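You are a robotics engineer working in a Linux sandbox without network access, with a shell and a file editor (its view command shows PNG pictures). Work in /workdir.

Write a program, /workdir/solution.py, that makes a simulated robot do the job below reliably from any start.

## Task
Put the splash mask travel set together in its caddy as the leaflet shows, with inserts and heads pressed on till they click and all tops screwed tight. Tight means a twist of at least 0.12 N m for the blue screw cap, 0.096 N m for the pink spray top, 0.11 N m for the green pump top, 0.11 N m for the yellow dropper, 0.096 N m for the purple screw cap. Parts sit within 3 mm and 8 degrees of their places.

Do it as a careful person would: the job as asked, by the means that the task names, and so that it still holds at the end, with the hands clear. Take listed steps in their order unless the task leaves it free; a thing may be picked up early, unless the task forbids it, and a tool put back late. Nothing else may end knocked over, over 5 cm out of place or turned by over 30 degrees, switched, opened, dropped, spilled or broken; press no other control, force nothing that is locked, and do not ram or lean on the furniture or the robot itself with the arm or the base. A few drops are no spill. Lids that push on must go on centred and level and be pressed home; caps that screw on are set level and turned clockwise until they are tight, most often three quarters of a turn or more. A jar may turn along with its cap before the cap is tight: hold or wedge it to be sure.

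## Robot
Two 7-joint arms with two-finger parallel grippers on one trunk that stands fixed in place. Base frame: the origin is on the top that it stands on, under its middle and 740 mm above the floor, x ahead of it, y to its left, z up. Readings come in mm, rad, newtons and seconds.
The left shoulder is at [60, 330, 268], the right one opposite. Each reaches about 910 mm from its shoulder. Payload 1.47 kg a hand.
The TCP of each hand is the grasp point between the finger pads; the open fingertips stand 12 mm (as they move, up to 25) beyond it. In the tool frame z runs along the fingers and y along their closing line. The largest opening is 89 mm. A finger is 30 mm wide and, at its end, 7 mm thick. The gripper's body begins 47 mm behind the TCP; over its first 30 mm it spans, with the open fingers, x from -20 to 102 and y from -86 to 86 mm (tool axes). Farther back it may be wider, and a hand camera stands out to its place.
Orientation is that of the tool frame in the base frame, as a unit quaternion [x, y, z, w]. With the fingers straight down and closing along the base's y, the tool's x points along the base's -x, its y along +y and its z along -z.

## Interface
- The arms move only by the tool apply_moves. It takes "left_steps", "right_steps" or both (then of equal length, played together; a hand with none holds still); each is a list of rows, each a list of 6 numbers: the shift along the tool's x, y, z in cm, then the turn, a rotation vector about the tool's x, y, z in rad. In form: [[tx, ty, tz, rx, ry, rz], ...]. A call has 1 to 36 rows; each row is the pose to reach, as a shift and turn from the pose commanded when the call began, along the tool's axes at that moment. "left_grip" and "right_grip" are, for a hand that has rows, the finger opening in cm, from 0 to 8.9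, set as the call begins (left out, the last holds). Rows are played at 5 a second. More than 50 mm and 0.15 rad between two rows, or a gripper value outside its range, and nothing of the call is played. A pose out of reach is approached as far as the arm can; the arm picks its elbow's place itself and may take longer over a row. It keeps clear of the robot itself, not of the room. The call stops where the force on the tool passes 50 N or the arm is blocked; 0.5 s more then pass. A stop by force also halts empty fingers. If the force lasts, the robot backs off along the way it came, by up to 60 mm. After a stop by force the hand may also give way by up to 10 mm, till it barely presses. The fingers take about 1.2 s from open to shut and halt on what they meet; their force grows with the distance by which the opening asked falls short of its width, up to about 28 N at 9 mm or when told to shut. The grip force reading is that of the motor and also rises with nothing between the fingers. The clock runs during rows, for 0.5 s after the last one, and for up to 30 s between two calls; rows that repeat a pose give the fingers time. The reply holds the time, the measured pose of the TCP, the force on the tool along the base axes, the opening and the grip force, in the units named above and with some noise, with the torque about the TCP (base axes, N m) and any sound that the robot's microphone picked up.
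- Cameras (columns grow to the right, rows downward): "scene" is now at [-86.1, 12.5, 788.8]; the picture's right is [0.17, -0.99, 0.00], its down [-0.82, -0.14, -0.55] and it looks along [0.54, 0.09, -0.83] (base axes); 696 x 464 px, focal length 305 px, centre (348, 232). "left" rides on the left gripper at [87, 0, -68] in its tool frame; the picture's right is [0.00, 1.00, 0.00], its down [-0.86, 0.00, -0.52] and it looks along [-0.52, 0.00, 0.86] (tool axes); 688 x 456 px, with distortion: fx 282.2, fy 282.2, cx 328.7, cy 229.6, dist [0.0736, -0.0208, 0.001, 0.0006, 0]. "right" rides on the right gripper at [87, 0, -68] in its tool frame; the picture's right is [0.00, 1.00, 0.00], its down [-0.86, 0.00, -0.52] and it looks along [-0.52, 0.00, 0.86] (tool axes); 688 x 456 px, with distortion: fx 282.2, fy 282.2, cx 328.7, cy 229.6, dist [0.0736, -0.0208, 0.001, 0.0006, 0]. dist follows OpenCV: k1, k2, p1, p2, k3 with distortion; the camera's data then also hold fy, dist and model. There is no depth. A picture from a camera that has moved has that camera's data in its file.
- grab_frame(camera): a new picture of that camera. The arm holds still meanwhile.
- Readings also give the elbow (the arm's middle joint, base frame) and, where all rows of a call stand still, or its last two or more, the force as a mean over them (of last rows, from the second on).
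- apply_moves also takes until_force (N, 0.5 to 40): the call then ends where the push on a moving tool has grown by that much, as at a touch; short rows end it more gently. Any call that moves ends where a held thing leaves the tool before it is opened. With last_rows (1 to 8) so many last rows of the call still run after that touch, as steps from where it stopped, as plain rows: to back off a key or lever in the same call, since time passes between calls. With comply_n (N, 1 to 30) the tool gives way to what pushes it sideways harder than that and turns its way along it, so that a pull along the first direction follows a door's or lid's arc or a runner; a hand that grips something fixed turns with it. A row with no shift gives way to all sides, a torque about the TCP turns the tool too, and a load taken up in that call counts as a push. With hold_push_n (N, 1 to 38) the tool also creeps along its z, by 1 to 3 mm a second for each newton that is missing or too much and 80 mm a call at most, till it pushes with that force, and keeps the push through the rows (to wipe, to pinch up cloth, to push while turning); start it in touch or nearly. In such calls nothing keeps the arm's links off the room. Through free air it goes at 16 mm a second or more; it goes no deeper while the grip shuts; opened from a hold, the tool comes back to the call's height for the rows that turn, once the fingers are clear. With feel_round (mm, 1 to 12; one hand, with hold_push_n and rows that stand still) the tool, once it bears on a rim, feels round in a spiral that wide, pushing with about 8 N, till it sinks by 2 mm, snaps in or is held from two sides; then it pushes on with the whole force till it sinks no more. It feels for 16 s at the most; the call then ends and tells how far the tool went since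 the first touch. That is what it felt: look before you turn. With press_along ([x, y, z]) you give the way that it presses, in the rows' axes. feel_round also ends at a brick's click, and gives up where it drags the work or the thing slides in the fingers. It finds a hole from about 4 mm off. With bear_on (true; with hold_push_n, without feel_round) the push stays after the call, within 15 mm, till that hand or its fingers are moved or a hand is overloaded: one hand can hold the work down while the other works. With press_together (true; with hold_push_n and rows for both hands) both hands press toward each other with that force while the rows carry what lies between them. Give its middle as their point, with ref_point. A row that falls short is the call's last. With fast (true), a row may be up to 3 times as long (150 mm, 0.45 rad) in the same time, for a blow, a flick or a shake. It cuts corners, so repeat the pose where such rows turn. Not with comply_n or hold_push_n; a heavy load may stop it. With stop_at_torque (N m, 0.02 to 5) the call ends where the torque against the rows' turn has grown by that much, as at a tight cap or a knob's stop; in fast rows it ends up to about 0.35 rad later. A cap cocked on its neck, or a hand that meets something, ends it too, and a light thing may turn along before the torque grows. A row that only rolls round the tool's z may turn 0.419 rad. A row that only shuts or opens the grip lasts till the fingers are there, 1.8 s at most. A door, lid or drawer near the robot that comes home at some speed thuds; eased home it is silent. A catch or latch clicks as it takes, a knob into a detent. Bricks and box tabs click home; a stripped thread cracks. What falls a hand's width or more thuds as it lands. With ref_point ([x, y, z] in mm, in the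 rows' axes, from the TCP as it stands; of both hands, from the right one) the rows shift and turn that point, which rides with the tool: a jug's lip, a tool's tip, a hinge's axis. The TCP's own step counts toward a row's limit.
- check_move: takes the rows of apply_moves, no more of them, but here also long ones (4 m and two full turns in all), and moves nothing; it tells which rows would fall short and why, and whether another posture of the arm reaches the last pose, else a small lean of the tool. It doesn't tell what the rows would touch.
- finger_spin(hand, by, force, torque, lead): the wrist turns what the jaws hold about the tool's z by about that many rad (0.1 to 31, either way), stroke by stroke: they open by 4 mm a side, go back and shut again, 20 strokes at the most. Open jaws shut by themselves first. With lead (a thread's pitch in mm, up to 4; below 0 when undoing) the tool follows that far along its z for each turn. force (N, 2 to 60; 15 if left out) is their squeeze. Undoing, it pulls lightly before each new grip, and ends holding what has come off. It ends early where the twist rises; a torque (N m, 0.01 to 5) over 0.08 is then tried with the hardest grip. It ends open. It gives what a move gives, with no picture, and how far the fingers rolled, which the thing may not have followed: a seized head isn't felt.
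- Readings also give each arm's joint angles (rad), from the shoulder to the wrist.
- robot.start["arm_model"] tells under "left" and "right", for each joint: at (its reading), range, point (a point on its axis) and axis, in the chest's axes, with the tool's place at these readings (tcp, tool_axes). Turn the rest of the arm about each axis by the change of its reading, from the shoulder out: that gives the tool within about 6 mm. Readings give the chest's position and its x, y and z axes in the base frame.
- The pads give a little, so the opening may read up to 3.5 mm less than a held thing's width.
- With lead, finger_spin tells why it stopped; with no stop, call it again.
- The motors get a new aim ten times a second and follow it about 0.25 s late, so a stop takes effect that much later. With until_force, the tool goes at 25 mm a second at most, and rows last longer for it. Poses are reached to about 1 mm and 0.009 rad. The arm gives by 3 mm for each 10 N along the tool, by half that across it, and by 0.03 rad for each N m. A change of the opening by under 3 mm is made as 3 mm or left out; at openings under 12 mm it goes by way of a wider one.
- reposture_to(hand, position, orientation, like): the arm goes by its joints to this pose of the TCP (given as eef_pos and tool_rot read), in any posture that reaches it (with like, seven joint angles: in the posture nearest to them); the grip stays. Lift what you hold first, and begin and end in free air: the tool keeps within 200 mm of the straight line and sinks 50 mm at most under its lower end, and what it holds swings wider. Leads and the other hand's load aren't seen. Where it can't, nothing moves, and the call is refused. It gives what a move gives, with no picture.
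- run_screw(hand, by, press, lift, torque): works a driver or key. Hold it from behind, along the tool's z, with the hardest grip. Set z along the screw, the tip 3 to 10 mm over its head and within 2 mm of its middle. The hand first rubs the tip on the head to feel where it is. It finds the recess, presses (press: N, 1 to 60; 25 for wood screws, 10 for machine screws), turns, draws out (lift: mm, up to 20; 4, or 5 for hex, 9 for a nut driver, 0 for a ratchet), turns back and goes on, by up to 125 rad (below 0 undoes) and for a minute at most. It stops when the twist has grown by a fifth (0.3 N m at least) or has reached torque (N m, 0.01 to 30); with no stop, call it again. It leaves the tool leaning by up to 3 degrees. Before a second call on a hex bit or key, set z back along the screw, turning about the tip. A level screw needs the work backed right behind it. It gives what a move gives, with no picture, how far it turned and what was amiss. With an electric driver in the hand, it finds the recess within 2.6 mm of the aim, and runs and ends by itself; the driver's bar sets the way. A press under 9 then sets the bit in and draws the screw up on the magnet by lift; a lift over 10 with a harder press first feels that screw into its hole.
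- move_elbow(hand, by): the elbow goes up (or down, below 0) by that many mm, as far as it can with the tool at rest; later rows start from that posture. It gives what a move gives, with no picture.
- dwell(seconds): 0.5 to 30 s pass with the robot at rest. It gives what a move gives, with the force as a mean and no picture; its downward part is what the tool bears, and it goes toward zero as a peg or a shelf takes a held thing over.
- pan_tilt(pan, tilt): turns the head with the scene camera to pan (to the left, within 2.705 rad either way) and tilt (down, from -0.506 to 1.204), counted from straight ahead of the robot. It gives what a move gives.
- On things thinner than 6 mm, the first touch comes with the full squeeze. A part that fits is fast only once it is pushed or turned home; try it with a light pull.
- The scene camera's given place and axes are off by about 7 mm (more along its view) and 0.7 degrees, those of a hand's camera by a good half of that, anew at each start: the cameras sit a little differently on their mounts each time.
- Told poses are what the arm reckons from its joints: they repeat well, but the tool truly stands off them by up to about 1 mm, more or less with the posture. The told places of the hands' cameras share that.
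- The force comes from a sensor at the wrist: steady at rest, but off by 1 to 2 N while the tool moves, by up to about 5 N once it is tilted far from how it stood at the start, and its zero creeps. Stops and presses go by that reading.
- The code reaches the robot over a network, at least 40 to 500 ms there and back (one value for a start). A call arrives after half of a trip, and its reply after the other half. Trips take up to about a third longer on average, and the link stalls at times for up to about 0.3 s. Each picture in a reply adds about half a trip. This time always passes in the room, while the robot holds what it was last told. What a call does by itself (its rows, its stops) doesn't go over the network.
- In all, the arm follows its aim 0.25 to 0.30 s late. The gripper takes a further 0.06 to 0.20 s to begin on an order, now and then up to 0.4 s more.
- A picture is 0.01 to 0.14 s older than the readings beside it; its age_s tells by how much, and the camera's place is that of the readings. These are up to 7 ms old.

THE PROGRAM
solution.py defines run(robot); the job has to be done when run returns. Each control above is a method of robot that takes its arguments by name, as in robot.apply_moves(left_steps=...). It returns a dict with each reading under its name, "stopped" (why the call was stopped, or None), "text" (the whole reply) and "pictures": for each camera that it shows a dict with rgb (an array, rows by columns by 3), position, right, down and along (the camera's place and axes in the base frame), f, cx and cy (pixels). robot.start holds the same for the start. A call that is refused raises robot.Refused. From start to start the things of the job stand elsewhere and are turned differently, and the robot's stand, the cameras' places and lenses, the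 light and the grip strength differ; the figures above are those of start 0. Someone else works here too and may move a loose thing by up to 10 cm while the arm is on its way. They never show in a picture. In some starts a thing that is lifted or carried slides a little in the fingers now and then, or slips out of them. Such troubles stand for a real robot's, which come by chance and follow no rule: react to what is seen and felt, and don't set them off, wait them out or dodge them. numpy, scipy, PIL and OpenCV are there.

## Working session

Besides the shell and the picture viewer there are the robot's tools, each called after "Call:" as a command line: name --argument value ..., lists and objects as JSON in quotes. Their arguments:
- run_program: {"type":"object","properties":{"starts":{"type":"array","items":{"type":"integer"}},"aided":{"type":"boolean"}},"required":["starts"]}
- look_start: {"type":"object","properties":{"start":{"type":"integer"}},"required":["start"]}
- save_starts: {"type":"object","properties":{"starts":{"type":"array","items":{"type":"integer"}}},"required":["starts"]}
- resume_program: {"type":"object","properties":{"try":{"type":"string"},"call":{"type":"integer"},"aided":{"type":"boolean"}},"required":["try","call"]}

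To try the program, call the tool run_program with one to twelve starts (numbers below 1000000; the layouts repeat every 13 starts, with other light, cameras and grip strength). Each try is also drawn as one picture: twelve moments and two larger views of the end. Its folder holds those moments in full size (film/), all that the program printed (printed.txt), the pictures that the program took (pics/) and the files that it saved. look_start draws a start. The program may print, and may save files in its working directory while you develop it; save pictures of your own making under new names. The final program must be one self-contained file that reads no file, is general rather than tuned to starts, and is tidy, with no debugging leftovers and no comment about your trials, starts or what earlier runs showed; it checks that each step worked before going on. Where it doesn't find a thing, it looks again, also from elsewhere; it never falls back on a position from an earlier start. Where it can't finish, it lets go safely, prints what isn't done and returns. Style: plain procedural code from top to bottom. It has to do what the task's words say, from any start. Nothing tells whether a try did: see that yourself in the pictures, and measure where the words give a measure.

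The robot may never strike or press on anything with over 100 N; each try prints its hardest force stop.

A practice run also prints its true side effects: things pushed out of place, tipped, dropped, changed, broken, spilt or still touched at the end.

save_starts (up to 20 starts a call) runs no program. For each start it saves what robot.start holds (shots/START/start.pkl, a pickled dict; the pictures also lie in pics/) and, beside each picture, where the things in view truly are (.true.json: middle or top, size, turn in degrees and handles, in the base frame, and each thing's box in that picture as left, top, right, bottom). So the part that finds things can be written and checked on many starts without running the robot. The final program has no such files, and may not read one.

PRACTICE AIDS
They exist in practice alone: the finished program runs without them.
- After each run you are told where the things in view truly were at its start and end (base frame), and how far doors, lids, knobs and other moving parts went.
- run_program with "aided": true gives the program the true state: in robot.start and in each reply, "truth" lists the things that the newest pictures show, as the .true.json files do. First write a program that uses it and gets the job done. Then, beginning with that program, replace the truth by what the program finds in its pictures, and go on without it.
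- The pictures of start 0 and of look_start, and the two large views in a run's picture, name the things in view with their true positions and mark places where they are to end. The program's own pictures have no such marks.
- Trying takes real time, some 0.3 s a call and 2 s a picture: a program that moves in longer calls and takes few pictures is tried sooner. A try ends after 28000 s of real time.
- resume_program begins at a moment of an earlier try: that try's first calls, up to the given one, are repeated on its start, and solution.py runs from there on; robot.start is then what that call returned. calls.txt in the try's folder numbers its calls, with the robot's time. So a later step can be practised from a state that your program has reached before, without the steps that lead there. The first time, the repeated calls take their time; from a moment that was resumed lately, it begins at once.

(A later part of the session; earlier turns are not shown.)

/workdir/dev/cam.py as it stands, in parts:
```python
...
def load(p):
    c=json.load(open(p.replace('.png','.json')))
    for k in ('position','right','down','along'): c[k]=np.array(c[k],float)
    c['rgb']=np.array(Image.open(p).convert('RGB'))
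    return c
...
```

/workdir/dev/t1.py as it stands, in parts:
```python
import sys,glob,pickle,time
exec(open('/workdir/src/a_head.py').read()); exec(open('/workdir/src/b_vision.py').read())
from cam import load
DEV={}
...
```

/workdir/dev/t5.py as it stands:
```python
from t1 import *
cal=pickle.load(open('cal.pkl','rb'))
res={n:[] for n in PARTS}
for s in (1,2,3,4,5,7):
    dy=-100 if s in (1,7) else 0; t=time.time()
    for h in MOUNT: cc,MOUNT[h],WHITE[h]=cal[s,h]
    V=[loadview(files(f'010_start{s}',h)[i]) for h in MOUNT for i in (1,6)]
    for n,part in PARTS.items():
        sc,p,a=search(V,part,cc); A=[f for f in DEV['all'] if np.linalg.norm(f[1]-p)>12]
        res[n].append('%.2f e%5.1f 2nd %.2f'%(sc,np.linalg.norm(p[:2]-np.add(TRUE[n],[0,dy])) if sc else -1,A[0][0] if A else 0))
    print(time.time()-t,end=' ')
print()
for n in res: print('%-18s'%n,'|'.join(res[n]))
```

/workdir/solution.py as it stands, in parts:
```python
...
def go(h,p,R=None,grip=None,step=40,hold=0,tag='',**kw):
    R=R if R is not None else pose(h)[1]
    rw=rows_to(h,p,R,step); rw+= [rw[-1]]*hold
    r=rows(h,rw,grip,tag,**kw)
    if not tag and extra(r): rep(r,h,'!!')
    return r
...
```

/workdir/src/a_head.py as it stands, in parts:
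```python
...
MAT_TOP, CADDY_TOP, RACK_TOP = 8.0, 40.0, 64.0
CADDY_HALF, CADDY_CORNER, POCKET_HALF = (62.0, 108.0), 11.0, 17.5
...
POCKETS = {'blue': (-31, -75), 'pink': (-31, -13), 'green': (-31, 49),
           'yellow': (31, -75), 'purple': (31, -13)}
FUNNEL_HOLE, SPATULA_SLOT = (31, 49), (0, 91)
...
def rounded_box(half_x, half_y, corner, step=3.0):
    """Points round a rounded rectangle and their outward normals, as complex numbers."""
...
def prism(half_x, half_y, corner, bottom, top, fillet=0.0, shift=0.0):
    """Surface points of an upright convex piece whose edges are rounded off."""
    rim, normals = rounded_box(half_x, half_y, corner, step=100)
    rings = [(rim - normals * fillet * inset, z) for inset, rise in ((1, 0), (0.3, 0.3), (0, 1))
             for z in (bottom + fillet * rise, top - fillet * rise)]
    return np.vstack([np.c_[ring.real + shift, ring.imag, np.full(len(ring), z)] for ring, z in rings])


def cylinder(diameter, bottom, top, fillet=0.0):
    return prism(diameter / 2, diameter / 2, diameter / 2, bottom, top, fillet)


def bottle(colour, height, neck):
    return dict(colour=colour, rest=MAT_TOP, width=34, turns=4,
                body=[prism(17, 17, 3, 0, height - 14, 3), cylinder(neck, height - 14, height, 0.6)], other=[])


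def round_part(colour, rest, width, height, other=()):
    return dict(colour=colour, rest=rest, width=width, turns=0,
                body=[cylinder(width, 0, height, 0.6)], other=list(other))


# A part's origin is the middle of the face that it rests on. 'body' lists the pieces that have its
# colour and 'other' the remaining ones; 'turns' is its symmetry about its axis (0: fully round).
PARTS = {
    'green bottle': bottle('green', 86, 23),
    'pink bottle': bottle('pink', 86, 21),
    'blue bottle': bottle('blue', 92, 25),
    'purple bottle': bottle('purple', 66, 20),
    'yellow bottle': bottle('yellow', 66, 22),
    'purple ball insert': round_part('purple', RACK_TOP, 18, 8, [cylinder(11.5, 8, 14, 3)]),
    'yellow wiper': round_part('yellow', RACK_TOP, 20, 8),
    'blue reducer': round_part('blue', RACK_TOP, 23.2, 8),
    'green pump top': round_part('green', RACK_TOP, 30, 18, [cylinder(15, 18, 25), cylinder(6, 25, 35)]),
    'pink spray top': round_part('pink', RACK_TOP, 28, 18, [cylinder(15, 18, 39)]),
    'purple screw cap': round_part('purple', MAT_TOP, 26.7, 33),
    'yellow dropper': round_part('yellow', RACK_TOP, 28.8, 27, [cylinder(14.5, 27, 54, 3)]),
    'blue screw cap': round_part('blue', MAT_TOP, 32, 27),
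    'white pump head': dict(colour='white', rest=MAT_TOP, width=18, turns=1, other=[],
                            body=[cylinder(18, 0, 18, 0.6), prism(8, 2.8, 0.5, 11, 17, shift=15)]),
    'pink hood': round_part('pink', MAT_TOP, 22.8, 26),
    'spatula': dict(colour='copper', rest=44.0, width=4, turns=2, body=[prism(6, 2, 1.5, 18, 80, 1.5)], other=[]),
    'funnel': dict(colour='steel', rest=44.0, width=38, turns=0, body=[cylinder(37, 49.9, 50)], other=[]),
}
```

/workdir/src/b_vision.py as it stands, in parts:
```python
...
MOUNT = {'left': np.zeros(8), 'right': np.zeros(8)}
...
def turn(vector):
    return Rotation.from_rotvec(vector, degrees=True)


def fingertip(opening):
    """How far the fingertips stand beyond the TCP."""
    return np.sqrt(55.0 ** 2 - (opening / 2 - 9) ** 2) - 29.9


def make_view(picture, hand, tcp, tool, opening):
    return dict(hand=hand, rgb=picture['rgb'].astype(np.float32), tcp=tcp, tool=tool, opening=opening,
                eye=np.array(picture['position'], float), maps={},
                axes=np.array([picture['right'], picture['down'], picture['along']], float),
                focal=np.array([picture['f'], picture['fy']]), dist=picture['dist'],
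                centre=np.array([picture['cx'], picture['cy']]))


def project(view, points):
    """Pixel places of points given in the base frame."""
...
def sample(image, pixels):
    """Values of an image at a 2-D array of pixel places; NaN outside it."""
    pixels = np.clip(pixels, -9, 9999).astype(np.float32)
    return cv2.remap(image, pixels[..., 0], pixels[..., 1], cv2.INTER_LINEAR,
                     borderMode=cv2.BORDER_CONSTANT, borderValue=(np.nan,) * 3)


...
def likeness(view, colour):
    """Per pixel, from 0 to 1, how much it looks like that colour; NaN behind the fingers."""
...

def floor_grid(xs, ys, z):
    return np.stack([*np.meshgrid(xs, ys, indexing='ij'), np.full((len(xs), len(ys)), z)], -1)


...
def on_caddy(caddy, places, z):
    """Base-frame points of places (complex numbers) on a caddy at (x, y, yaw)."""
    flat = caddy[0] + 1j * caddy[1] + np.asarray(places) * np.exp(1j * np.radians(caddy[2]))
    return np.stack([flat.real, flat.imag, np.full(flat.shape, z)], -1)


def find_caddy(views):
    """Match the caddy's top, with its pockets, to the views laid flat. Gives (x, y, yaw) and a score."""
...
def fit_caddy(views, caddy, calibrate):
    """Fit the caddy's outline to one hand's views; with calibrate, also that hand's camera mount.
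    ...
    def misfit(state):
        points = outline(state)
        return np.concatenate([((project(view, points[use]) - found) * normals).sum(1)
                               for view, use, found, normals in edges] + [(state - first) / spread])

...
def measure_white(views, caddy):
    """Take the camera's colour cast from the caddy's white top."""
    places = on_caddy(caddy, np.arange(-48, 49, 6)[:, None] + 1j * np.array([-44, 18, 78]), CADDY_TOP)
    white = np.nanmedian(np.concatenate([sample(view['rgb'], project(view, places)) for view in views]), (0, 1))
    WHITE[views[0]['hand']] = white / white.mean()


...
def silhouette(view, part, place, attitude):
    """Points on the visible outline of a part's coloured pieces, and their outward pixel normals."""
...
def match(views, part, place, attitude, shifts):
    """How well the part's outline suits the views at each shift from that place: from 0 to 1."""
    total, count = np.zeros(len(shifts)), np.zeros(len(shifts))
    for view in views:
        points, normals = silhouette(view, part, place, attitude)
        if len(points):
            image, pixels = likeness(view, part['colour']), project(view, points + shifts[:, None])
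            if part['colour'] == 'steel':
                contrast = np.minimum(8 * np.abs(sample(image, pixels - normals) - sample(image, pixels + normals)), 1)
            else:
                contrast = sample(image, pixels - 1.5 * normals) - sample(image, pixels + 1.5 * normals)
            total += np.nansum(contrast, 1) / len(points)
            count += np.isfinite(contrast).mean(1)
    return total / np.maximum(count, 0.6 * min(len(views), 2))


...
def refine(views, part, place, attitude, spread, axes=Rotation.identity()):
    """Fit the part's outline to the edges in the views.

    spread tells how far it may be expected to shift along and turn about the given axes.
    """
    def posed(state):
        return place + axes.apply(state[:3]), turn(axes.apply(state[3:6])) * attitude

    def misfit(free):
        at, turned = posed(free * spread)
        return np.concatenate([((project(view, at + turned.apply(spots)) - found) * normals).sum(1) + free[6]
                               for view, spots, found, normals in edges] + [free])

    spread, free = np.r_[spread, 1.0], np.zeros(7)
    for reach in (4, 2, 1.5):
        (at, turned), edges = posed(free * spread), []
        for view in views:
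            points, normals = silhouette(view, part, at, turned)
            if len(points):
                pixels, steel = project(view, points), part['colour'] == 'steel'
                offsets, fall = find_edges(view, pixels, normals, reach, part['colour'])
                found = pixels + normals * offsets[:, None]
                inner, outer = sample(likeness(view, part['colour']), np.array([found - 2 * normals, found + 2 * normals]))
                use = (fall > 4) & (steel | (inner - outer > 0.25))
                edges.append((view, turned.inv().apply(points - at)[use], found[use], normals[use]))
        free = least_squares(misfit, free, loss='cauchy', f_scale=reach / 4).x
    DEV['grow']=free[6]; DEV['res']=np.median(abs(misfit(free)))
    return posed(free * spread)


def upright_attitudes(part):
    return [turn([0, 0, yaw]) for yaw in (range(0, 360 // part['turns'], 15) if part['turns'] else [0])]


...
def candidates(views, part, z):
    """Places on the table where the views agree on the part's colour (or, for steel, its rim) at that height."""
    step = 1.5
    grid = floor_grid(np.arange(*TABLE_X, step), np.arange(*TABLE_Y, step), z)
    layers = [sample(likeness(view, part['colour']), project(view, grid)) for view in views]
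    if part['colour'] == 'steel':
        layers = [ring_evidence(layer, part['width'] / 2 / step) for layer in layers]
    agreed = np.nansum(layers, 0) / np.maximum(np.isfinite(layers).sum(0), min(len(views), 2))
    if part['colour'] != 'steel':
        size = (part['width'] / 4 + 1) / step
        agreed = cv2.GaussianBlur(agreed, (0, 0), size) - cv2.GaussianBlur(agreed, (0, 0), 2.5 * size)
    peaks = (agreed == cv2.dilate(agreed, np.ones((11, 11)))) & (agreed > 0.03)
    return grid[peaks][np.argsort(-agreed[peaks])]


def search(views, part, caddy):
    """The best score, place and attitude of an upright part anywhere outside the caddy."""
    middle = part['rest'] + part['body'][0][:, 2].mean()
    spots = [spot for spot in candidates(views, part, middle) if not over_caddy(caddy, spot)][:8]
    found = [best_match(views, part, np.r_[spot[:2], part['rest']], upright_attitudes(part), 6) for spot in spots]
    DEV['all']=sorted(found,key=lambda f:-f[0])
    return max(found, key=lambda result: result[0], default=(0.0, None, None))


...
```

```bash
cd /workdir; python3 - <<'E'
s=open('src/b_vision.py').read()
s=s.replace("middle = part['rest'] + part['body'][0][:, 2].mean()","top = part['rest'] + part['body'][0][:, 2].max()").replace("candidates(views, part, middle)","candidates(views, part, top - (0 if part['colour'] == 'steel' else 3))").replace("upright_attitudes(part), 6)","upright_attitudes(part), 9)")
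s=s.replace("""                contrast = np.minimum(8 * np.abs(sample(image, pixels - normals) - sample(image, pixels + normals)), 1)
""","""                across, along = (np.abs(sample(image, pixels - way) - sample(image, pixels + way))
                                 for way in (normals, normals[:, ::-1] * [1, -1]))
                contrast = (across - along) / (across + along + 0.03)
""")
open('src/b_vision.py','w').write(s)
E
cd dev; python3 t5.py | egrep "bottle|spat|funnel|^[0-9]"
```

```text
5.227002143859863 5.04920220375061 5.017972469329834 4.900919198989868 5.023169755935669 4.923112869262695 
green bottle       0.65 e  0.0 2nd 0.10|0.71 e  1.0 2nd 0.10|0.65 e  1.8 2nd 0.10|0.77 e  1.0 2nd 0.10|0.71 e  1.0 2nd 0.10|0.73 e  1.5 2nd 0.10
pink bottle        0.36 e  1.5 2nd 0.13|0.70 e  1.0 2nd 0.12|0.57 e  0.5 2nd 0.11|0.66 e  1.0 2nd 0.11|0.52 e  1.6 2nd 0.11|0.42 e  1.5 2nd 0.13
blue bottle        0.52 e  1.0 2nd 0.14|0.65 e  2.0 2nd 0.15|0.55 e  0.5 2nd 0.16|0.59 e  2.0 2nd 0.15|0.73 e  0.5 2nd 0.14|0.62 e  2.5 2nd 0.14
purple bottle      0.64 e  0.5 2nd 0.21|0.67 e  2.0 2nd 0.19|0.78 e  0.5 2nd 0.18|0.77 e  0.5 2nd 0.18|0.85 e  0.5 2nd 0.18|0.70 e  1.8 2nd 0.21
yellow bottle      0.76 e  0.5 2nd 0.21|0.58 e  0.0 2nd 0.21|0.58 e  0.0 2nd 0.19|0.63 e  0.0 2nd 0.17|0.73 e  0.0 2nd 0.20|0.79 e  1.6 2nd 0.24
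spatula            0.50 e  1.6 2nd 0.16|0.56 e  1.5 2nd 0.13|0.49 e  1.5 2nd 0.11|0.52 e  3.0 2nd 0.14|0.48 e  1.5 2nd 0.16|0.42 e  1.8 2nd 0.14
funnel             0.63 e  1.6 2nd 0.30|0.53 e  0.0 2nd 0.35|0.60 e  1.5 2nd 0.36|0.35 e560.0 2nd 0.30|0.50 e  1.5 2nd 0.36|0.66 e  1.8 2nd 0.31
```

```bash
cd /workdir; python3 - <<'E'
import pickle
s=pickle.load(open('shots/0/start.pkl','rb'))
print(s.keys())
for h in ('left','right'):
    m=s['arm_model'][h]; print(type(m), m.keys() if hasattr(m,'keys') else len(m))
    for j in m['joints'] if 'joints' in m else m: print(j)
    print({k:v for k,v in m.items() if k!='joints'})
E
grep -h "^touch\|^press\|^near\|^tot\|^step" runs/009_start0/printed.txt | cut -c1-230 | head -60
```

```text
dict_keys(['stopped', 'text', 'time', 'left_eef_pos', 'left_tool_rot', 'left_force', 'left_torque', 'left_opening', 'left_grip_force', 'left_joint angles', 'left_elbow', 'right_eef_pos', 'right_tool_rot', 'right_force', 'right_torque', 'right_opening', 'right_grip_force', 'right_joint angles', 'right_elbow', 'chest position', 'chest axes', 'head pan, tilt', 'pictures', 'arm_model'])
<class 'dict'> dict_keys(['at', 'range', 'point', 'axis', 'slides', 'tcp', 'tool_axes'])
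at
range
point
axis
slides
tcp
tool_axes
{'at': [0.38572, -0.63862, -0.1946, 2.22809, -0.11606, 1.54392, -2.90685], 'range': [[-3.05433, 3.05433], [-2.02458, 2.05949], [-3.05433, 3.05433], [-0.05236, 3.15905], [-3.05433, 3.05433], [-1.65806, 3.10669], [-3.05433, 3.05433]], 'point': [[60.0, 330.0, 0.0], [60.0, 330.0, 0.0], [-101.8, 395.7, 235.3], [-59.7, 389.5, 266.0], [277.6, 319.0, 333.5], [277.6, 319.0, 333.5], [351.5, 301.6, 236.5]], 'axis': [[0.0, 0.0, -1.0], [0.3761, 0.9266, 0.0], [0.5523, -0.2242, -0.8029], [0.2252, 0.9675, -0.1152], [-0.9729, 0.2298, 0.0276], [0.2299, 0.9732, 0.0005], [0.0005, -0.0006, 1.0]], 'slides': [False, False, False, False, False, False, False], 'tcp': [351.5, 301.7, 86.7], 'tool_axes': [[-1.0, -0.0028, 0.0005], [-0.0028, 1.0, 0.0006], [-0.0005, 0.0006, -1.0]]}
<class 'dict'> dict_keys(['at', 'range', 'point', 'axis', 'slides', 'tcp', 'tool_axes'])
at
range
point
axis
slides
tcp
tool_axes
{'at': [0.81088, 0.93288, -1.35734, 1.37986, 0.9046, 1.51634, 2.66163], 'range': [[-3.05433, 3.05433], [-2.02458, 2.05949], [-3.05433, 3.05433], [-0.05236, 3.15905], [-3.05433, 3.05433], [-1.65806, 3.10669], [-3.05433, 3.05433]], 'point': [[60.0, -330.0, 0.0], [60.0, -330.0, 0.0], [222.1, -159.4, 174.5], [263.9, -189.9, 165.6], [597.7, -294.8, 194.9], [597.7, -294.8, 194.9], [665.2, -329.9, 98.0]], 'axis': [[0.0, 0.0, 1.0], [-0.7249, 0.6889, 0.0], [0.5534, 0.5823, 0.5956], [0.2474, 0.5679, -0.7851], [0.8859, -0.4606, -0.054], [0.4613, 0.8872, 0.0], [0.0004, -0.0002, -1.0]], 'slides': [False, False, False, False, False, False, False], 'tcp': [665.3, -329.9, -51.8], 'tool_axes': [[-1.0, -0.0005, -0.0004], [-0.0005, 1.0, -0.0002], [0.0004, -0.0002, -1.0]]}
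touch 112.1 31 l [474.4, 26.2, 109.6] F [-0.2, 0.2, 0.9] T [0.01, -0.01, 0.01] op 18.1 gf 28.3 ["stopped in row 4 (left hand): the force on the tool changed by as much as was asked; the commanded pose now lies on the row's line, a
press15 113.9 40 l [475.7, 26.1, 109.2] F [-3.6, 3.4, 15.1] T [0.06, 0.11, 0.01] op 18.1 gf 27.7 
press22 115.6 48 l [475.6, 26.0, 108.0] F [-6.3, 6.0, 22.5] T [0.08, 0.16, 0.0] op 18.1 gf 28.1 ['heard: snap']
touch 130.7 88 l [474.5, -35.5, 109.1] F [-0.5, 0.5, 3.0] T [0.0, -0.06, 0.0] op 20.0 gf 28.1 
press15 132.4 96 l [476.2, -36.7, 108.8] F [-3.2, 2.2, 15.2] T [0.05, -0.04, 0.0] op 20.0 gf 27.6 
press22 134.1 104 l [475.6, -36.8, 105.2] F [-4.7, 4.5, 20.7] T [0.15, 0.11, 0.0] op 20.0 gf 28.2 ['heard: snap']
touch 151.2 145 l [412.8, -35.9, 135.7] F [-0.7, 0.8, 4.0] T [0.01, -0.02, 0.0] op 23.2 gf 28.0 
press15 152.9 153 l [414.4, -36.7, 135.2] F [-2.0, 2.8, 14.4] T [0.11, 0.01, 0.0] op 23.2 gf 27.7 
press22 154.7 162 l [414.0, -37.4, 131.4] F [-4.1, 3.7, 19.6] T [0.14, 0.04, 0.0] op 23.2 gf 28.0 ['heard: snap']
near 173.6 203 l [411.7, 88.4, 132.5] F [-0.5, -0.3, 0.4] T [0.05, -0.1, 0.01] op 30.0 gf 28.7 
touch 174.9 208 l [412.1, 88.2, 128.6] F [0.0, -0.1, 0.0] T [0.02, 0.0, 0.0] op 30.0 gf 28.3 ["stopped in row 3 (left hand): the force on the tool changed by as much as was asked; the commanded pose now lies on the row's line, as 
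tot 2.6 [0.628, 0.007, -0.028, 2.351, 0.003, 0.784, 0.094]
tot 5.2 [0.585, 0.009, 0.016, 2.353, 0.0, 0.78, -2.503]
tot 7.8 [0.511, 0.009, 0.089, 2.358, -0.005, 0.773, 0.096]
tot 10.4 [0.471, 0.01, 0.131, 2.36, -0.007, 0.77, -2.499]
tot 13.0 [0.429, 0.017, 0.173, 2.361, -0.01, 0.764, 0.098]
tot 14.42 [0.405, 0.017, 0.197, 2.365, -0.01, 0.757, -1.325]
step 212.0 338 l [412.2, 89.0, 119.1] F [-0.2, 0.1, 0.4] T [-0.05, -0.04, 0.02] op 29.5 gf 27.8 
step 213.1 342 l [412.2, 89.2, 119.1] F [-0.4, 0.6, 0.5] T [-0.06, -0.02, 0.17] op 29.5 gf 27.4 
step 214.4 346 l [412.3, 89.3, 119.0] F [-0.4, 0.3, -0.1] T [-0.02, -0.03, 0.19] op 29.5 gf 27.8 
step 215.6 351 l [412.2, 89.4, 118.8] F [-0.2, 0.2, 0.1] T [-0.01, -0.01, 0.2] op 29.5 gf 27.9 
near 234.3 389 l [411.7, 27.5, 133.0] F [-0.5, -0.3, 0.2] T [0.06, -0.07, 0.01] op 28.0 gf 28.2 
touch 236.2 395 l [411.6, 27.1, 121.9] F [0.1, -0.2, 0.6] T [-0.04, 0.04, 0.0] op 28.0 gf 27.6 ["stopped in row 6 (left hand): the force on the tool changed by as much as was asked; the commanded pose now lies on the row's line, a
tot 2.6 [0.583, 0.131, 0.131, 2.215, -0.03, 0.799, 0.223]
tot 5.2 [0.382, 0.136, 0.337, 2.22, -0.073, 0.791, -2.337]
tot 7.8 [0.501, 0.141, 0.215, 2.217, -0.045, 0.791, 0.236]
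tot 9.11 [0.396, 0.145, 0.321, 2.22, -0.07, 0.787, -1.052]
step 262.0 492 l [412.3, 27.2, 116.3] F [-0.3, 1.1, 0.5] T [-0.12, -0.06, 0.06] op 28.0 gf 27.7 
step 263.1 497 l [412.3, 27.2, 116.3] F [-0.7, 0.2, 0.4] T [-0.01, -0.11, 0.09] op 28.0 gf 28.0 
step 264.2 501 l [412.3, 27.2, 116.3] F [-0.5, 0.3, 0.6] T [-0.02, -0.08, 0.13] op 28.0 gf 28.3 
step 265.3 506 l [412.3, 27.3, 116.2] F [-0.1, 0.7, 0.2] T [-0.09, -0.02, 0.14] op 28.0 gf 28.7 
step 266.5 510 l [412.3, 27.3, 116.2] F [-0.8, 0.3, 0.8] T [-0.06, -0.1, 0.17] op 28.0 gf 28.0 
step 267.6 514 l [412.3, 27.3, 116.2] F [-1.0, -0.1, 0.3] T [-0.02, -0.12, 0.17] op 28.0 gf 28.5 
step 268.7 519 l [412.3, 27.6, 116.0] F [0.0, 0.4, 0.4] T [-0.03, -0.03, 0.34] op 28.0 gf 27.3 
near 286.2 553 l [474.7, 26.3, 122.3] F [-0.3, -0.2, -0.2] T [0.03, -0.04, 0.01] op 26.7 gf 27.3 
touch 288.0 560 l [474.4, 26.9, 111.8] F [-0.5, 0.4, 0.9] T [-0.04, -0.08, 0.0] op 26.7 gf 27.8 ["stopped in row 6 (left hand): the force on the tool changed by as much as was asked; the commanded pose now lies on the row's line, 
tot 0.32 [0.89, 0.298, -0.272, 2.028, 0.103, 0.829, 2.328]
step 290.7 574 l [474.6, 26.8, 111.6] F [-0.1, 0.7, 0.5] T [0.03, -0.2, 0.03] op 26.7 gf 27.8 
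step 291.8 579 l [474.5, 26.8, 111.6] F [-0.3, 0.5, 0.6] T [0.0, -0.1, 0.01] op 26.7 gf 27.6 
step 292.9 584 l [474.5, 26.8, 111.5] F [-0.7, 0.3, -0.2] T [-0.03, -0.07, 0.02] op 26.7 gf 27.9 
step 294.0 589 l [474.4, 26.8, 111.5] F [-0.6, 0.3, 0.3] T [-0.03, -0.06, 0.02] op 26.7 gf 27.6 
step 295.2 594 l [474.4, 26.8, 111.5] F [-0.6, 0.2, -0.1] T [0.0, -0.1, 0.02] op 26.7 gf 27.7 
step 296.3 598 l [474.3, 26.8, 111.5] F [-0.5, 0.3, 0.7] T [-0.03, -0.04, 0.01] op 26.7 gf 27.4 
step 297.4 602 l [474.3, 26.9, 111.4] F [-0.3, 0.5, 0.4] T [-0.09, 0.01, 0.02] op 26.7 gf 28.0 
step 298.5 606 l [474.2, 26.9, 111.4] F [-0.4, 0.2, 0.3] T [-0.02, -0.03, 0.02] op 26.7 gf 28.2 
step 299.6 612 l [474.1, 26.9, 111.4] F [-0.2, 0.7, -0.1] T [-0.07, 0.0, 0.0] op 26.7 gf 27.7 
step 300.9 618 l [474.1, 26.9, 111.4] F [-0.4, 0.4, 0.2] T [-0.07, -0.02, 0.02] op 26.7 gf 27.8 
near 316.7 654 l [473.8, -34.9, 118.0] F [-0.5, 0.6, -0.5] T [-0.08, -0.07, 0.02] op 28.8 gf 27.9 
touch 318.7 662 l [474.2, -35.2, 107.1] F [-0.1, 0.3, 1.0] T [0.0, 0.03, 0.0] op 28.8 gf 28.1 ["stopped in row 6 (left hand): the force on the tool changed by as much as was asked; the commanded pose now lies on the row's line, as
tot 2.59 [0.794, 0.414, -0.077, 1.862, 0.03, 0.867, 0.201]
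tot 5.19 [0.442, 0.429, 0.314, 1.869, -0.176, 0.867, -2.26]
tot 7.79 [0.784, 0.415, -0.07, 1.873, 0.035, 0.853, 0.185]
tot 9.19 [0.597, 0.419, 0.14, 1.871, -0.084, 0.855, -1.127]
step 342.3 751 l [474.3, -34.8, 101.4] F [-0.5, 0.0, 0.3] T [-0.03, -0.07, 0.0] op 28.8 gf 27.8 
step 343.4 755 l [474.3, -34.7, 101.3] F [-0.3, 0.3, 0.3] T [-0.06, -0.04, 0.15] op 28.8 gf 28.2 
step 344.5 759 l [474.4, -34.7, 101.3] F [-0.4, 0.0, 0.3] T [-0.02, -0.03, 0.18] op 28.8 gf 27.9 
step 345.6 764 l [474.4, -34.7, 101.3] F [-0.2, -0.2, 0.1] T [0.02, -0.03, 0.18] op 28.8 gf 27.9 
step 346.7 769 l [474.4, -34.7, 101.3] F [-0.4, -0.1, 0.2] T [0.02, -0.06, 0.19] op 28.8 gf 27.8 
step 347.8 774 l [474.6, -34.4, 101.3] F [-0.6, 0.4, 0.1] T [-0.05, -0.1, 0.37] op 28.8 gf 28.0 
near 365.2 810 l [411.8, -35.3, 144.5] F [-0.5, 0.2, 0.3] T [-0.01, -0.08, 0.02] op 32.1 gf 27.8 
```

```bash
cd /workdir; python3 - <<'E'
s=open('src/a_head.py').read()
a=s.index("def bottle")
s=s[:a]+'''def bottle(colour, height, neck):
    return dict(colour=colour, width=34, turns=4, rest=MAT_TOP, hang=0, grip=height - 36, other=[],
                body=[prism(17, 17, 3, 0, height - 14, 3), cylinder(neck, height - 14, height, 0.6)],
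                how='stand', spot=POCKETS[colour], mouth=CADDY_TOP, seat=16)


def fitting(colour, width, height, rest, hang, grip, other, **goal):
    return dict(colour=colour, width=width, turns=0, rest=rest, hang=hang, grip=grip, other=other,
                body=[cylinder(width, 0, height, 0.8)], spot=POCKETS[colour], **goal)


# The parts in the leaflet's order. A part's origin is the middle of the face that it rests on.
#   body, other  its pieces that have its colour, and the remaining ones
#   turns        in how many ways it looks the same about its axis (0: it is round)
#   rest, seat   the origin's height as the part is laid out, and once it is fitted
#   hang, grip   how far it reaches below the origin; how far above it the fingertips take it
#   mouth        the height of what it goes into or over;  tight: the twist asked for, in N m
PARTS = {
    'green bottle': bottle('green', 86, 23),
    'pink bottle': bottle('pink', 86, 21),
    'blue bottle': bottle('blue', 92, 25),
    'purple bottle': bottle('purple', 66, 20),
    'yellow bottle': bottle('yellow', 66, 22),
    'purple ball insert': fitting('purple', 18, 8, RACK_TOP, 8, 1.5, [cylinder(11.5, 8, 14, 3)],
                                  how='press', mouth=82, seat=82),
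    'yellow wiper': fitting('yellow', 20, 8, RACK_TOP, 8, 1.5, [], how='press', mouth=82, seat=82),
    'blue reducer': fitting('blue', 23.2, 8, RACK_TOP, 8, 1.5, [], how='press', mouth=108, seat=108),
    'green pump top': fitting('green', 30, 18, RACK_TOP, 48, 3, [cylinder(15, 18, 25), cylinder(6, 25, 35)],
                              how='screw', mouth=102, seat=89, tight=0.11),
    'pink spray top': fitting('pink', 28, 18, RACK_TOP, 48, 3, [cylinder(15, 18, 39)],
                              how='screw', mouth=102, seat=89, tight=0.096),
    'purple screw cap': fitting('purple', 26.7, 33, MAT_TOP, 0, 14, [], how='screw', mouth=96, seat=69, tight=0.096),
    'yellow dropper': fitting('yellow', 28.8, 27, RACK_TOP, 36, 10, [cylinder(14.5, 27, 54, 5)],
                              how='screw', mouth=90, seat=69, tight=0.11),
    'blue screw cap': fitting('blue', 32, 27, MAT_TOP, 0, 9, [], how='screw', mouth=116, seat=95, tight=0.12),
    'white pump head': dict(colour='white', width=18, turns=1, rest=MAT_TOP, hang=0, grip=5, other=[],
                            body=[cylinder(18, 0, 18, 0.8), prism(8, 2.8, 0.5, 11, 17, 2, shift=15)],
                            how='press', spot=POCKETS['green'], mouth=124, seat=114),
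    'pink hood': fitting('pink', 22.8, 26, MAT_TOP, 0, 7, [], how='press', mouth=128, seat=107),
    'spatula': dict(colour='copper', width=4, turns=2, rest=44, hang=0, grip=60, other=[],
                    body=[prism(6, 2, 1.5, 18, 80, 1.5)], how='stand', spot=SPATULA_SLOT, mouth=CADDY_TOP, seat=20),
    'funnel': dict(colour='steel', width=38, turns=0, rest=44, hang=0, grip=39, other=[],
                   body=[cylinder(37, 49.9, 50)], how='stand', spot=FUNNEL_HOLE, mouth=CADDY_TOP, seat=20),
}
'''
s=s.replace("corner, step=100)","corner, step=15)")
open('src/a_head.py','w').write(s)
s=open('src/b_vision.py').read()
s=s.replace("""    layers = [sample(likeness(view, part['colour']), project(view, grid)) for view in views]
""","""    layers = [np.where(steep(view, grid), sample(likeness(view, part['colour']), project(view, grid)), np.nan)
              for view in views]
""").replace("""        points, normals = silhouette(view, part, place, attitude)
        if len(points):
            image""","""        points, normals = silhouette(view, part, place, attitude)
        if len(points) and steep(view, place):
            image""").replace("def floor_grid",'''def steep(view, points):
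    """Whether the camera looks down on those points steeply enough to tell much about them."""
    ray = view['eye'] - points
    return np.hypot(ray[..., 0], ray[..., 1]) < 1.3 * ray[..., 2]


def floor_grid''')
s=s.replace("    DEV['all']=sorted(found,key=lambda f:-f[0])\n","").replace("    DEV['grow']=free[6]; DEV['res']=np.median(abs(misfit(free)))\n","")
open('src/b_vision.py','w').write(s)
E
cat > src/c_motion.py <<'E'
# ---------------------------------------------------------------- moving the arms

SIDE = {'left': 1, 'right': -1}
SHOULDER_X, SHOULDER_Y, CAMERA_AHEAD = 60.0, 330.0, 87.0
STILL = [0.0] * 6
LINK = {}  # the robot and its latest readings


def call(control, **arguments):
    reply = getattr(LINK['robot'], control)(**arguments)
    if 'left_eef_pos' in reply:
        LINK['readings'] = reply
    return reply


def read(hand, what):
    return np.array(LINK['readings'][f'{hand}_{what}'], float)


def pose(hand):
    return read(hand, 'eef_pos'), Rotation.from_quat(read(hand, 'tool_rot'))


def look(hand):
    picture = call('grab_frame', camera=hand)['pictures'][hand]
    return make_view(picture, hand, *pose(hand), float(read(hand, 'opening')))


def down(yaw):
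    """Fingers straight down; at yaw 0 the camera is on the robot's side, at 180 on the far side."""
    return turn([0, 0, yaw]) * turn([0, 180, 0])


def yaw_of(attitude):
    x, y, _ = attitude.apply([1, 0, 0])
    return np.degrees(np.arctan2(y, x))


def wrap(angle, period=360):
    return (angle + period / 2) % period - period / 2


def bearing(hand, position):
    """The inward turn of the arm about its shoulder, in rad."""
    return np.arctan2(SHOULDER_Y - SIDE[hand] * position[1], position[0] - SHOULDER_X)


def wrist_angle(hand, position, tool):
    return wrap(bearing(hand, position) + SIDE[hand] * np.radians(yaw_of(tool)), 2 * np.pi)


def play(hand, rows, opening=None, **options):
    if opening is not None:
        options[f'{hand}_grip'] = min(opening, 89.0) / 10
    return call('apply_moves', **{f'{hand}_steps': np.array(rows, float).tolist()}, **options)


def set_opening(hand, opening):
    play(hand, [STILL], opening)


def move(hand, position, tool=None, step=40.0, **options):
    """Go to a pose on a straight line."""
    here, now = pose(hand)
    shift = now.inv().apply(np.asarray(position, float) - here)
    twist = np.zeros(3) if tool is None else (now.inv() * tool).as_rotvec()
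    count = int(np.clip(np.ceil(max(np.linalg.norm(shift) / step, np.linalg.norm(twist) / 0.13)), 1, 36))
    return play(hand, np.outer(np.arange(1, count + 1) / count, np.r_[shift / 10, twist]), **options)


def rise(hand, height):
    here, _ = pose(hand)
    if here[2] < height - 3:
        move(hand, [here[0], here[1], height])


def travel(hand, position, tool):
    """Go to a pose through free air, with the elbow turned outward, away from the leaflet."""
    rise(hand, min(position[2], 240.0))
    like = [0.9, -0.2, bearing(hand, position) - 0.9, 2.1, 0.0, 1.2, wrist_angle(hand, position, tool)]
    try:
        call('reposture_to', hand=hand, position=[float(value) for value in position],
             orientation=tool.as_quat().tolist(), like=[float(value) for value in like])
    except LINK['robot'].Refused:
        move(hand, position, tool)


def park(hand):
    spot = np.array([400.0, SIDE[hand] * 400.0, 280.0])
    if np.linalg.norm(pose(hand)[0] - spot) > 10:
        travel(hand, spot, down(180))


def unload(hand):
    """Take back the give of the arm, so that it does not spring forward once the fingers open."""
    push = read(hand, 'force')[2]
    if push > 3:
        play(hand, [[0, 0, -0.06 * push, 0, 0, 0]])
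E
cat > src/d_job.py <<'E'
# ---------------------------------------------------------------- what is where

CADDY = {}     # per hand: the caddy's (x, y, yaw) as that arm reckons it
WHERE = {}     # per part: its place and attitude as last known
FIXTURES = []  # points on the upper edges of the caddy and the rack
FOUND = 0.33   # the least score at which a part counts as seen


def survey(reach):
    """Pictures of the whole work area from both hands, that far ahead of the robot."""
    views = []
    for hand in SIDE:
        for y in (110.0, 270.0, 400.0):
            travel(hand, [reach, SIDE[hand] * y, 280.0], down(180))
            views.append(look(hand))
        park(hand)
    return views


def calibrate(hand, caddy, views):
    """Circle the caddy with one hand, to learn its camera's mount and the caddy's exact place."""
    views = [view for view in views if view['hand'] == hand and steep(view, np.r_[caddy[:2], CADDY_TOP])]
    for height in (180.0, 210.0):
        for yaw, back in ((180, 20), (270, 70), (90, 0), (SIDE[hand] * 10, 45)):
            tool = down(yaw)
            travel(hand, np.r_[caddy[:2], height] - tool.apply([back, 0, 0]), tool)
            views.append(look(hand))
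        MOUNT[hand] = np.zeros(8)
        CADDY[hand], agreement = fit_caddy(views, caddy, True)
        if agreement > 0.75:
            measure_white(views, CADDY[hand])
            break
    park(hand)
    return agreement > 0.75


def find_everything():
    """Find the caddy and the parts. Tells whether the caddy was found."""
    views = []
    for hand in SIDE:
        set_opening(hand, 89)
        park(hand)
    for reach in (440.0, 540.0, 360.0):
        views += survey(reach)
        caddy, score = find_caddy(views)
        if score > 0.55 and all(calibrate(hand, caddy, views) for hand in SIDE):
            break
    else:
        return False
    caddy = CADDY['left']
    FIXTURES.append(on_caddy(caddy, rounded_box(*CADDY_HALF, CADDY_CORNER)[0], CADDY_TOP))
    for view in views:
        view['maps'].clear()
    for name, part in PARTS.items():
        score, place, attitude = search(views, part, caddy)
        if score > FOUND:
            WHERE[name] = place, attitude
            if part['rest'] > MAT_TOP:
                FIXTURES.append(on_caddy([*place[:2], caddy[2]], rounded_box(31, 31, 3)[0], RACK_TOP))
    return True


def nearer_hand(place):
    return 'left' if place[1] > CADDY['left'][1] else 'right'


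def take_over(hand):
    park('right' if hand == 'left' else 'left')


def look_again(name):
    """Search for a part that is not where it was: round that place first, then everywhere."""
    part = PARTS[name]
    if name in WHERE:
        place, _ = WHERE.pop(name)
        hand, views = nearer_hand(place), []
        take_over(hand)
        for shift in ((-90, -70), (-90, 70), (-10, 70), (-10, -70)):
            travel(hand, np.r_[np.maximum(place[:2] + shift, [300, -np.inf]), 230.0], down(180))
            views.append(look(hand))
        score, place, attitude = search(views, part, CADDY[hand])
        if score > FOUND:
            WHERE[name] = place, attitude
            return
    for hand in SIDE:
        park(hand)
    score, place, attitude = search(survey(400.0) + survey(520.0), part, CADDY['left'])
    if score > FOUND:
        WHERE[name] = place, attitude


def obstacles(name):
    """Surface points of everything but that part."""
    pieces = [place + attitude.apply(piece) for other, (place, attitude) in WHERE.items() if other != name
              for piece in PARTS[other]['body'] + PARTS[other]['other']]
    return np.vstack(pieces + FIXTURES)


def clearance(points, tips, tool, opening):
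    """The sideways room round the gripper, coming down until its fingertips are at tips."""
    x, y, z = tool.inv().apply(points - tips).T
    gap = opening / 2
    # Boxes, each reaching upward: lowest height above the fingertips, least x, most x, most |y|.
    boxes = ((-1, -15, 15, gap + 10), (34, -17, 17, gap + 20), (44, -19, 19, gap + 34),
             (66, -38, 38, 62), (66, 0, 102, 45))
    return min(np.hypot(np.maximum(np.maximum(back - x, x - front), 0),
                        np.maximum(np.abs(y) - side, 0))[-z > low].min(initial=99.0)
               for low, back, front, side in boxes)


# ---------------------------------------------------------------- picking a part up

def tcp_over(part):
    """How far the TCP is above the origin of a part that it holds."""
    return np.array([0.0, 0.0, part['grip'] + fingertip(part['width'])])


def goal_of(hand, part):
    return on_caddy(CADDY[hand], complex(*part['spot']), float(part['seat']))


def choose_yaws(hand, name):
    """The hand's yaw for taking the part and for fitting it: with room to spare, and little turning."""
    part, (place, attitude) = PARTS[name], WHERE[name]
    goal, points = goal_of(hand, part), obstacles(name)
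    if part['turns']:
        grips = np.arange(0, 360, 90 if part['turns'] == 4 else 180)
        pairs = [(yaw_of(attitude) + grip, CADDY[hand][2] + grip + spin)
                 for grip in grips for spin in np.arange(0, 360, 360 // part['turns'])]
    else:
        pairs = [(take, fit) for take in range(0, 360, 30) for fit in range(0, 360, 90)]

    def worth(origin, yaw, opening):
        room = clearance(points, origin + [0, 0, part['grip']], down(yaw), opening)
        return min(room, 10) - abs(wrap(yaw - 180)) / 200 - 99 * (abs(wrist_angle(hand, origin, down(yaw))) > 2.8)

    keep = 0.06 if part['turns'] == 4 else 0.0
    return max(pairs, key=lambda pair: worth(place, pair[0], part['width'] + 14)
               + worth(goal, pair[1], part['width'] + 8) - keep * abs(wrap(pair[0] - pair[1])))


def sight(view, name, span):
    """Whether the part shows in that view, within span of its last known place; notes where."""
    part, (place, attitude) = PARTS[name], WHERE[name]
    attitudes = [attitude] + (upright_attitudes(part) if part['turns'] else [])
    score, place, attitude = best_match([view], part, place, attitudes, span)
    if score > FOUND:
        WHERE[name] = place, attitude
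    return score > FOUND


def measure(views, name):
    part = PARTS[name]
    lean = 3.0 if name == 'spatula' else 0.0
    WHERE[name] = refine(views, part, *WHERE[name], [5, 5, 0, lean, lean, 10 if part['turns'] else 0])


def grasp_point(name):
    """Where the origin is to be taken as lying: a leaning part is set upright about its slot."""
    place, attitude = WHERE[name]
    return np.r_[(place + attitude.apply([0, 0, 10]))[:2], place[2]]


def safe_height(name=None):
    """A TCP height at which the hand, with that part in it, clears everything."""
    below = tcp_over(PARTS[name])[2] + PARTS[name]['hang'] if name else 25.0
    return obstacles(name)[:, 2].max() + 18 + below


def holding(hand, part):
    return abs(read(hand, 'opening') - part['width']) < 3


def pick(hand, name):
    """Look at the part, take it and lift it. Gives the yaw for fitting it, or None."""
    part = PARTS[name]
    tool = down(choose_yaws(hand, name)[0])
    travel(hand, np.r_[WHERE[name][0][:2], safe_height()] - tool.apply([CAMERA_AHEAD, 0, 0]), tool)
    if read(hand, 'opening') < part['width'] + 30:
        set_opening(hand, part['width'] + 36)
    views = [look(hand)]
    if not sight(views[0], name, 18):
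        look_again(name)
        return None
    measure(views, name)
    take, fit = choose_yaws(hand, name)
    tool, before = down(take), WHERE[name][0]
    above = np.r_[grasp_point(name)[:2], safe_height()]
    if (tool.inv() * pose(hand)[1]).magnitude() > 0.3:
        travel(hand, above, tool)
    else:
        move(hand, above, tool)
    top = part['rest'] + max(piece[:, 2].max() for piece in part['body'] + part['other'])
    move(hand, [above[0], above[1], top + 8 + 25], tool, opening=part['width'] + 14)
    views.append(look(hand))
    if not sight(views[1], name, 6) or np.linalg.norm(WHERE[name][0] - before) > 4:
        return None
    WHERE[name] = before, WHERE[name][1]
    measure(views, name)
    fit += wrap(yaw_of(WHERE[name][1]) - take, 90) * 0
    if part['turns']:
        tool = down(take + wrap(yaw_of(WHERE[name][1]) - take, 90))
    target = grasp_point(name) + tcp_over(part)
    move(hand, np.r_[target[:2], top + 3 + 25], tool)
    for height in (4.0, 0.0):
        reply = move(hand, target + [0, 0, height], tool, step=10, until_force=8)
        if reply['stopped'] and pose(hand)[0][2] > target[2] + 2:
            return None
    set_opening(hand, 0)
    if not holding(hand, part):
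        set_opening(hand, part['width'] + 14)
        return None
    LINK['off'] = pose(hand)[0] - target
    rise(hand, safe_height(name))
    return fit


# ---------------------------------------------------------------- fitting a part

def lower(hand, part, goal, tool, rest):
    """Bring the part down over its goal until it bears, expected with its origin at height rest."""
    over = goal + tcp_over(part) - [0, 0, goal[2]]
    entry = part['mouth'] + part['hang']
    move(hand, over + [0, 0, entry + 16], tool)
    for height in [entry + 9, entry + 4] + ([part['mouth'] + 9, part['mouth'] + 4] if part['hang'] > 20 else []):
        move(hand, over + [0, 0, height], tool, step=10, until_force=8)
    for _ in range(3):
        move(hand, over + [0, 0, rest - 3], tool, step=4, until_force=7)
        short = pose(hand)[0][2] - over[2] - rest
        if short < 2:
            break
    if short > 2:
        play(hand, [STILL] * 5, hold_push_n=14, feel_round=3)
        unload(hand)
        short = pose(hand)[0][2] - over[2] - rest
    return short


def press_home(hand):
    for push in (15, 22, 29, 36):
        if 'snap' in play(hand, [STILL] * 5, hold_push_n=push)['text']:
            return True
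    return False


def screw_tight(hand, part, goal, tool):
    """Turn the top clockwise, stroke by stroke, until it holds well over the twist asked for."""
    turned, stroke, near, preload = 0.0, 0.0, False, 1.5
    idle = read(hand, 'torque')[2]
    while turned < 17 and holding(hand, part):
        if stroke > 5.1:
            height = pose(hand)[0][2]
            set_opening(hand, part['width'] + 8)
            play(hand, [[0, 0, 0, 0, 0, -stroke * (i + 1) / 14] for i in range(14)])
            move(hand, [goal[0], goal[1], height], tool)
            set_opening(hand, 0)
            stroke = 0.0
        before = pose(hand)[1]
        if near:
            reply = play(hand, [[0, 0, 0.002, 0, 0, 0.05]] * 2)
        else:
            count = int(min(13, np.ceil((5.2 - stroke) / 0.2), max(1, (8.7 - turned) // 0.2) if turned < 8.5 else 13))
            angles = np.arange(1, count + 1) * (0.2 if turned < 8.5 else 0.1)
            rows = [[0, 0, (preload + angle * 2.7 / 6.28) / 10, 0, 0, angle] for angle in angles]
            reply, preload = play(hand, rows, stop_at_torque=0.08), 0.0
        done = (before.inv() * pose(hand)[1]).as_rotvec()[2]
        turned, stroke = turned + done, stroke + done
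        twist = read(hand, 'torque')[2] - idle
        if near and twist > 1.45 * part['tight']:
            return turned > 5
        near = 5 if reply['stopped'] and not near else (near if twist > 0.05 else max(near - 1, 0))
    return False


def fit_part(hand, name, yaw):
    """Carry the held part to its place, fit it and let go. Tells whether it is fitted."""
    part = PARTS[name]
    goal = goal_of(hand, part)
    if part['how'] == 'screw':
        yaw = 180 + SIDE[hand] * np.degrees(SIDE[hand] * 2.6 - bearing(hand, goal))
    tool = down(yaw)
    travel(hand, np.r_[goal[:2], safe_height(name)], tool)
    if not holding(hand, part):
        return False
    look(hand)
    rest = part['seat'] + {'stand': 0, 'press': 6 if name == 'pink hood' else 2, 'screw': 4}[part['how']]
    short = lower(hand, part, goal, tool, rest)
    if part['how'] == 'stand':
        fitted = short < 7
    elif part['how'] == 'press':
        fitted = press_home(hand)
    else:
        fitted = screw_tight(hand, part, goal, tool)
    unload(hand)
    set_opening(hand, part['width'] + 8)
    rise(hand, safe_height())
    if fitted:
        WHERE[name] = goal, turn([0, 0, CADDY[hand][2]])
    return fitted


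def do_part(name):
    for _ in range(6):
        if name not in WHERE:
            look_again(name)
        if name not in WHERE:
            return False
        hand = nearer_hand(WHERE[name][0])
        take_over(hand)
        yaw = pick(hand, name)
        if yaw is not None and fit_part(hand, name, yaw):
            return True
    return False


def run(robot):
    LINK.update(robot=robot, readings=robot.start)
    to_do = list(PARTS)
    if find_everything():
        while to_do and do_part(to_do[0]):
            to_do.pop(0)
    for hand in SIDE:
        park(hand)
    print('Not done: ' + ', '.join(to_do) if to_do else 'The travel set is put together.')
E
cat > src/z_dev.py <<'E'
# ================================================================ development only
import time as _time, traceback as _tb
np.set_printoptions(precision=2, suppress=True, linewidth=200)
_L = open('log.txt', 'w'); _S = dict(n=0, T={}, held=None, off=None, hand=None, ev=[])
_NAMES = {'green bottle':'green travel bottle','pink bottle':'pink travel bottle','blue bottle':'blue travel bottle','purple bottle':'purple travel bottle','yellow bottle':'yellow travel bottle',
 'yellow wiper':'yellow dropper wiper','blue reducer':'blue flow reducer','pink hood':'pink spray hood','spatula':'cream spatula','funnel':'small funnel'}
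def _log(*a): print(*a, file=_L, flush=True)
def _ev(*a): _log('EV', *a)
def _see(r):
    last = LINK['readings']
    for t in r.get('truth', []):
        n = t['name']; c = np.array(t['centre']); o = _S['T'].get(n)
        if n == _S['held']:
            h = _S['hand']; R = Rotation.from_quat(last[h+'_tool_rot']); off = R.inv().apply(c-np.array(last[h+'_eef_pos']))
            if _S['off'] is None: _log('   held', n, off, 'tilt', t['tilt'], 'yaw', t['yaw'])
            if _S['off'] is not None and (np.linalg.norm(off-_S['off'][0]) > 1.9 or abs(t['tilt']-_S['off'][1]) > 2):
                _ev('SLID', _S['n'], last['time'], n, _S['off'], '->', off, 'tilt', t['tilt'], 'at', c, 'op', last[h+'_opening']); _S['off'] = None
            if _S['off'] is None: _S['off'] = (off, t['tilt'])
        elif o is not None and (np.linalg.norm(c-o['centre']) > 2.5 or abs(t['tilt']-o['tilt']) > 3):
            _ev('MOVED', _S['n'], last['time'], n, o['centre'], '->', c, 'yaw', t['yaw'], 'tilt', t['tilt'], 'L', last['left_eef_pos'], 'R', last['right_eef_pos'])
        _S['T'][n] = t
_call = call
def call(control, **a):
    try: r = _call(control, **a)
    except Exception as e: _ev('REFUSED', control, a, e); raise
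    _S['n'] += 1
    if 'left_eef_pos' in r:
        h = a.get('hand') or ('left' if 'left_steps' in a else 'right')
        opt = {k: v for k, v in a.items() if k not in ('left_steps', 'right_steps', 'hand', 'like', 'orientation', 'position')}
        ex = [l[:70] for l in r['text'].split('\n') if not l.startswith(('time','left_','right_','chest','head','truth')) and 'joints allow' not in l]
        R = Rotation.from_quat(r[h+'_tool_rot'])
        _log(_S['n'], r['time'], control[:4], h[0], r[h+'_eef_pos'], 'yaw%.1f' % (yaw_of(R)-180), 'F', r[h+'_force'], 'Tz', r[h+'_torque'][2], 'op', r[h+'_opening'], 'j1 %.2f' % r[h+'_joint angles'][0], opt or '', ex or '')
        if control == 'reposture_to': _log('      J', h, r[h+'_joint angles'])
        if a.get(h+'_grip') == 0 and _S.get('cur'): _S.update(held=_NAMES.get(_S['cur'], _S['cur']), hand=h)
    else: _log(_S['n'], 'PIC', a)
    _see(r)
    if 'left_eef_pos' in r and a.get(h+'_grip', 0) > 0: _S.update(held=None, off=None)
    return r
def _wrap(fn, show):
    f = globals()[fn]
    def g(*a, **k):
        t = _time.process_time(); r = f(*a, **k); _log('  >', fn, show(a, r), 'cpu%.1f' % (_time.process_time()-t)); return r
    globals()[fn] = g
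def _tr(): 
    t = _S['T'].get(_NAMES.get(_S.get('cur'), _S.get('cur'))); return (t['centre'], t['yaw'], t['tilt']) if t else ''
_rv = lambda R: None if R is None else R.as_rotvec(degrees=True)
_wrap('find_caddy', lambda a, r: r)
_wrap('fit_caddy', lambda a, r: (r, MOUNT[a[0][0]['hand']]))
_wrap('search', lambda a, r: (a[1]['colour'], a[1]['width'], round(r[0], 2), r[1], _rv(r[2])))
_wrap('refine', lambda a, r: (r[0], _rv(r[1]), 'true', _tr()))
_wrap('choose_yaws', lambda a, r: np.array(r))
_wrap('lower', lambda a, r: round(r, 1))
_wrap('pick', lambda a, r: (a[1], r))
_wrap('fit_part', lambda a, r: (a[1], r))
_bm = best_match
def best_match(views, *a):
    r = _bm(views, *a)
    if len(views) == 1: _log('  > match', round(r[0], 2), r[1], _rv(r[2]))
    return r
_dp = do_part
def do_part(name):
    _S['cur'] = name; _log('=====', name); return _dp(name)
_run = run
def run(robot):
    LINK['readings'] = robot.start; _see(robot.start)
    try: _run(robot)
    except Exception: _log(_tb.format_exc()); print(_tb.format_exc()[-600:])
E
cat > build.sh <<'E'
#!/bin/bash
# usage: build.sh [extra files]  (dev build adds src/z_dev.py)
cd /workdir; : > solution.py
for f in src/a_head.py src/b_vision.py src/c_motion.py src/d_job.py "$@"; do [ -s solution.py ] && printf '\n\n' >> solution.py; cat $f >> solution.py; done
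python3 -m py_compile solution.py && wc -l solution.py
E
chmod +x build.sh; ./build.sh src/z_dev.py; cd dev; sed -i "s/; A=.*$//; s/ 2nd %.2f'/'/; s/,A\[0\]\[0\] if A else 0//" t5.py; python3 t5.py | egrep "bottle|spat|funnel|^[0-9]"
```

```text
895 solution.py
4.18120002746582 4.014994144439697 3.808271646499634 4.175461769104004 3.8343870639801025 4.070603370666504 
green bottle       0.66 e  0.0|0.71 e  1.0|0.65 e  1.8|0.77 e  1.0|0.71 e  1.0|0.73 e  1.5
pink bottle        0.36 e  1.5|0.70 e  1.0|0.57 e  0.5|0.66 e  1.0|0.52 e  1.6|0.42 e  1.5
blue bottle        0.52 e  1.0|0.65 e  2.0|0.55 e  0.5|0.59 e  2.0|0.73 e  0.5|0.62 e  2.5
purple bottle      0.64 e  0.5|0.72 e  2.0|0.83 e  0.5|0.85 e  0.5|0.91 e  0.5|0.70 e  1.8
yellow bottle      0.76 e  0.5|0.58 e  0.0|0.58 e  0.0|0.63 e  0.0|0.73 e  0.0|0.79 e  1.6
spatula            0.50 e  1.6|0.56 e  1.5|0.49 e  1.5|0.52 e  3.0|0.48 e  1.5|0.42 e  1.8
funnel             0.63 e  1.6|0.35 e562.3|0.60 e  1.5|0.35 e560.0|0.36 e564.6|0.66 e  1.8
```

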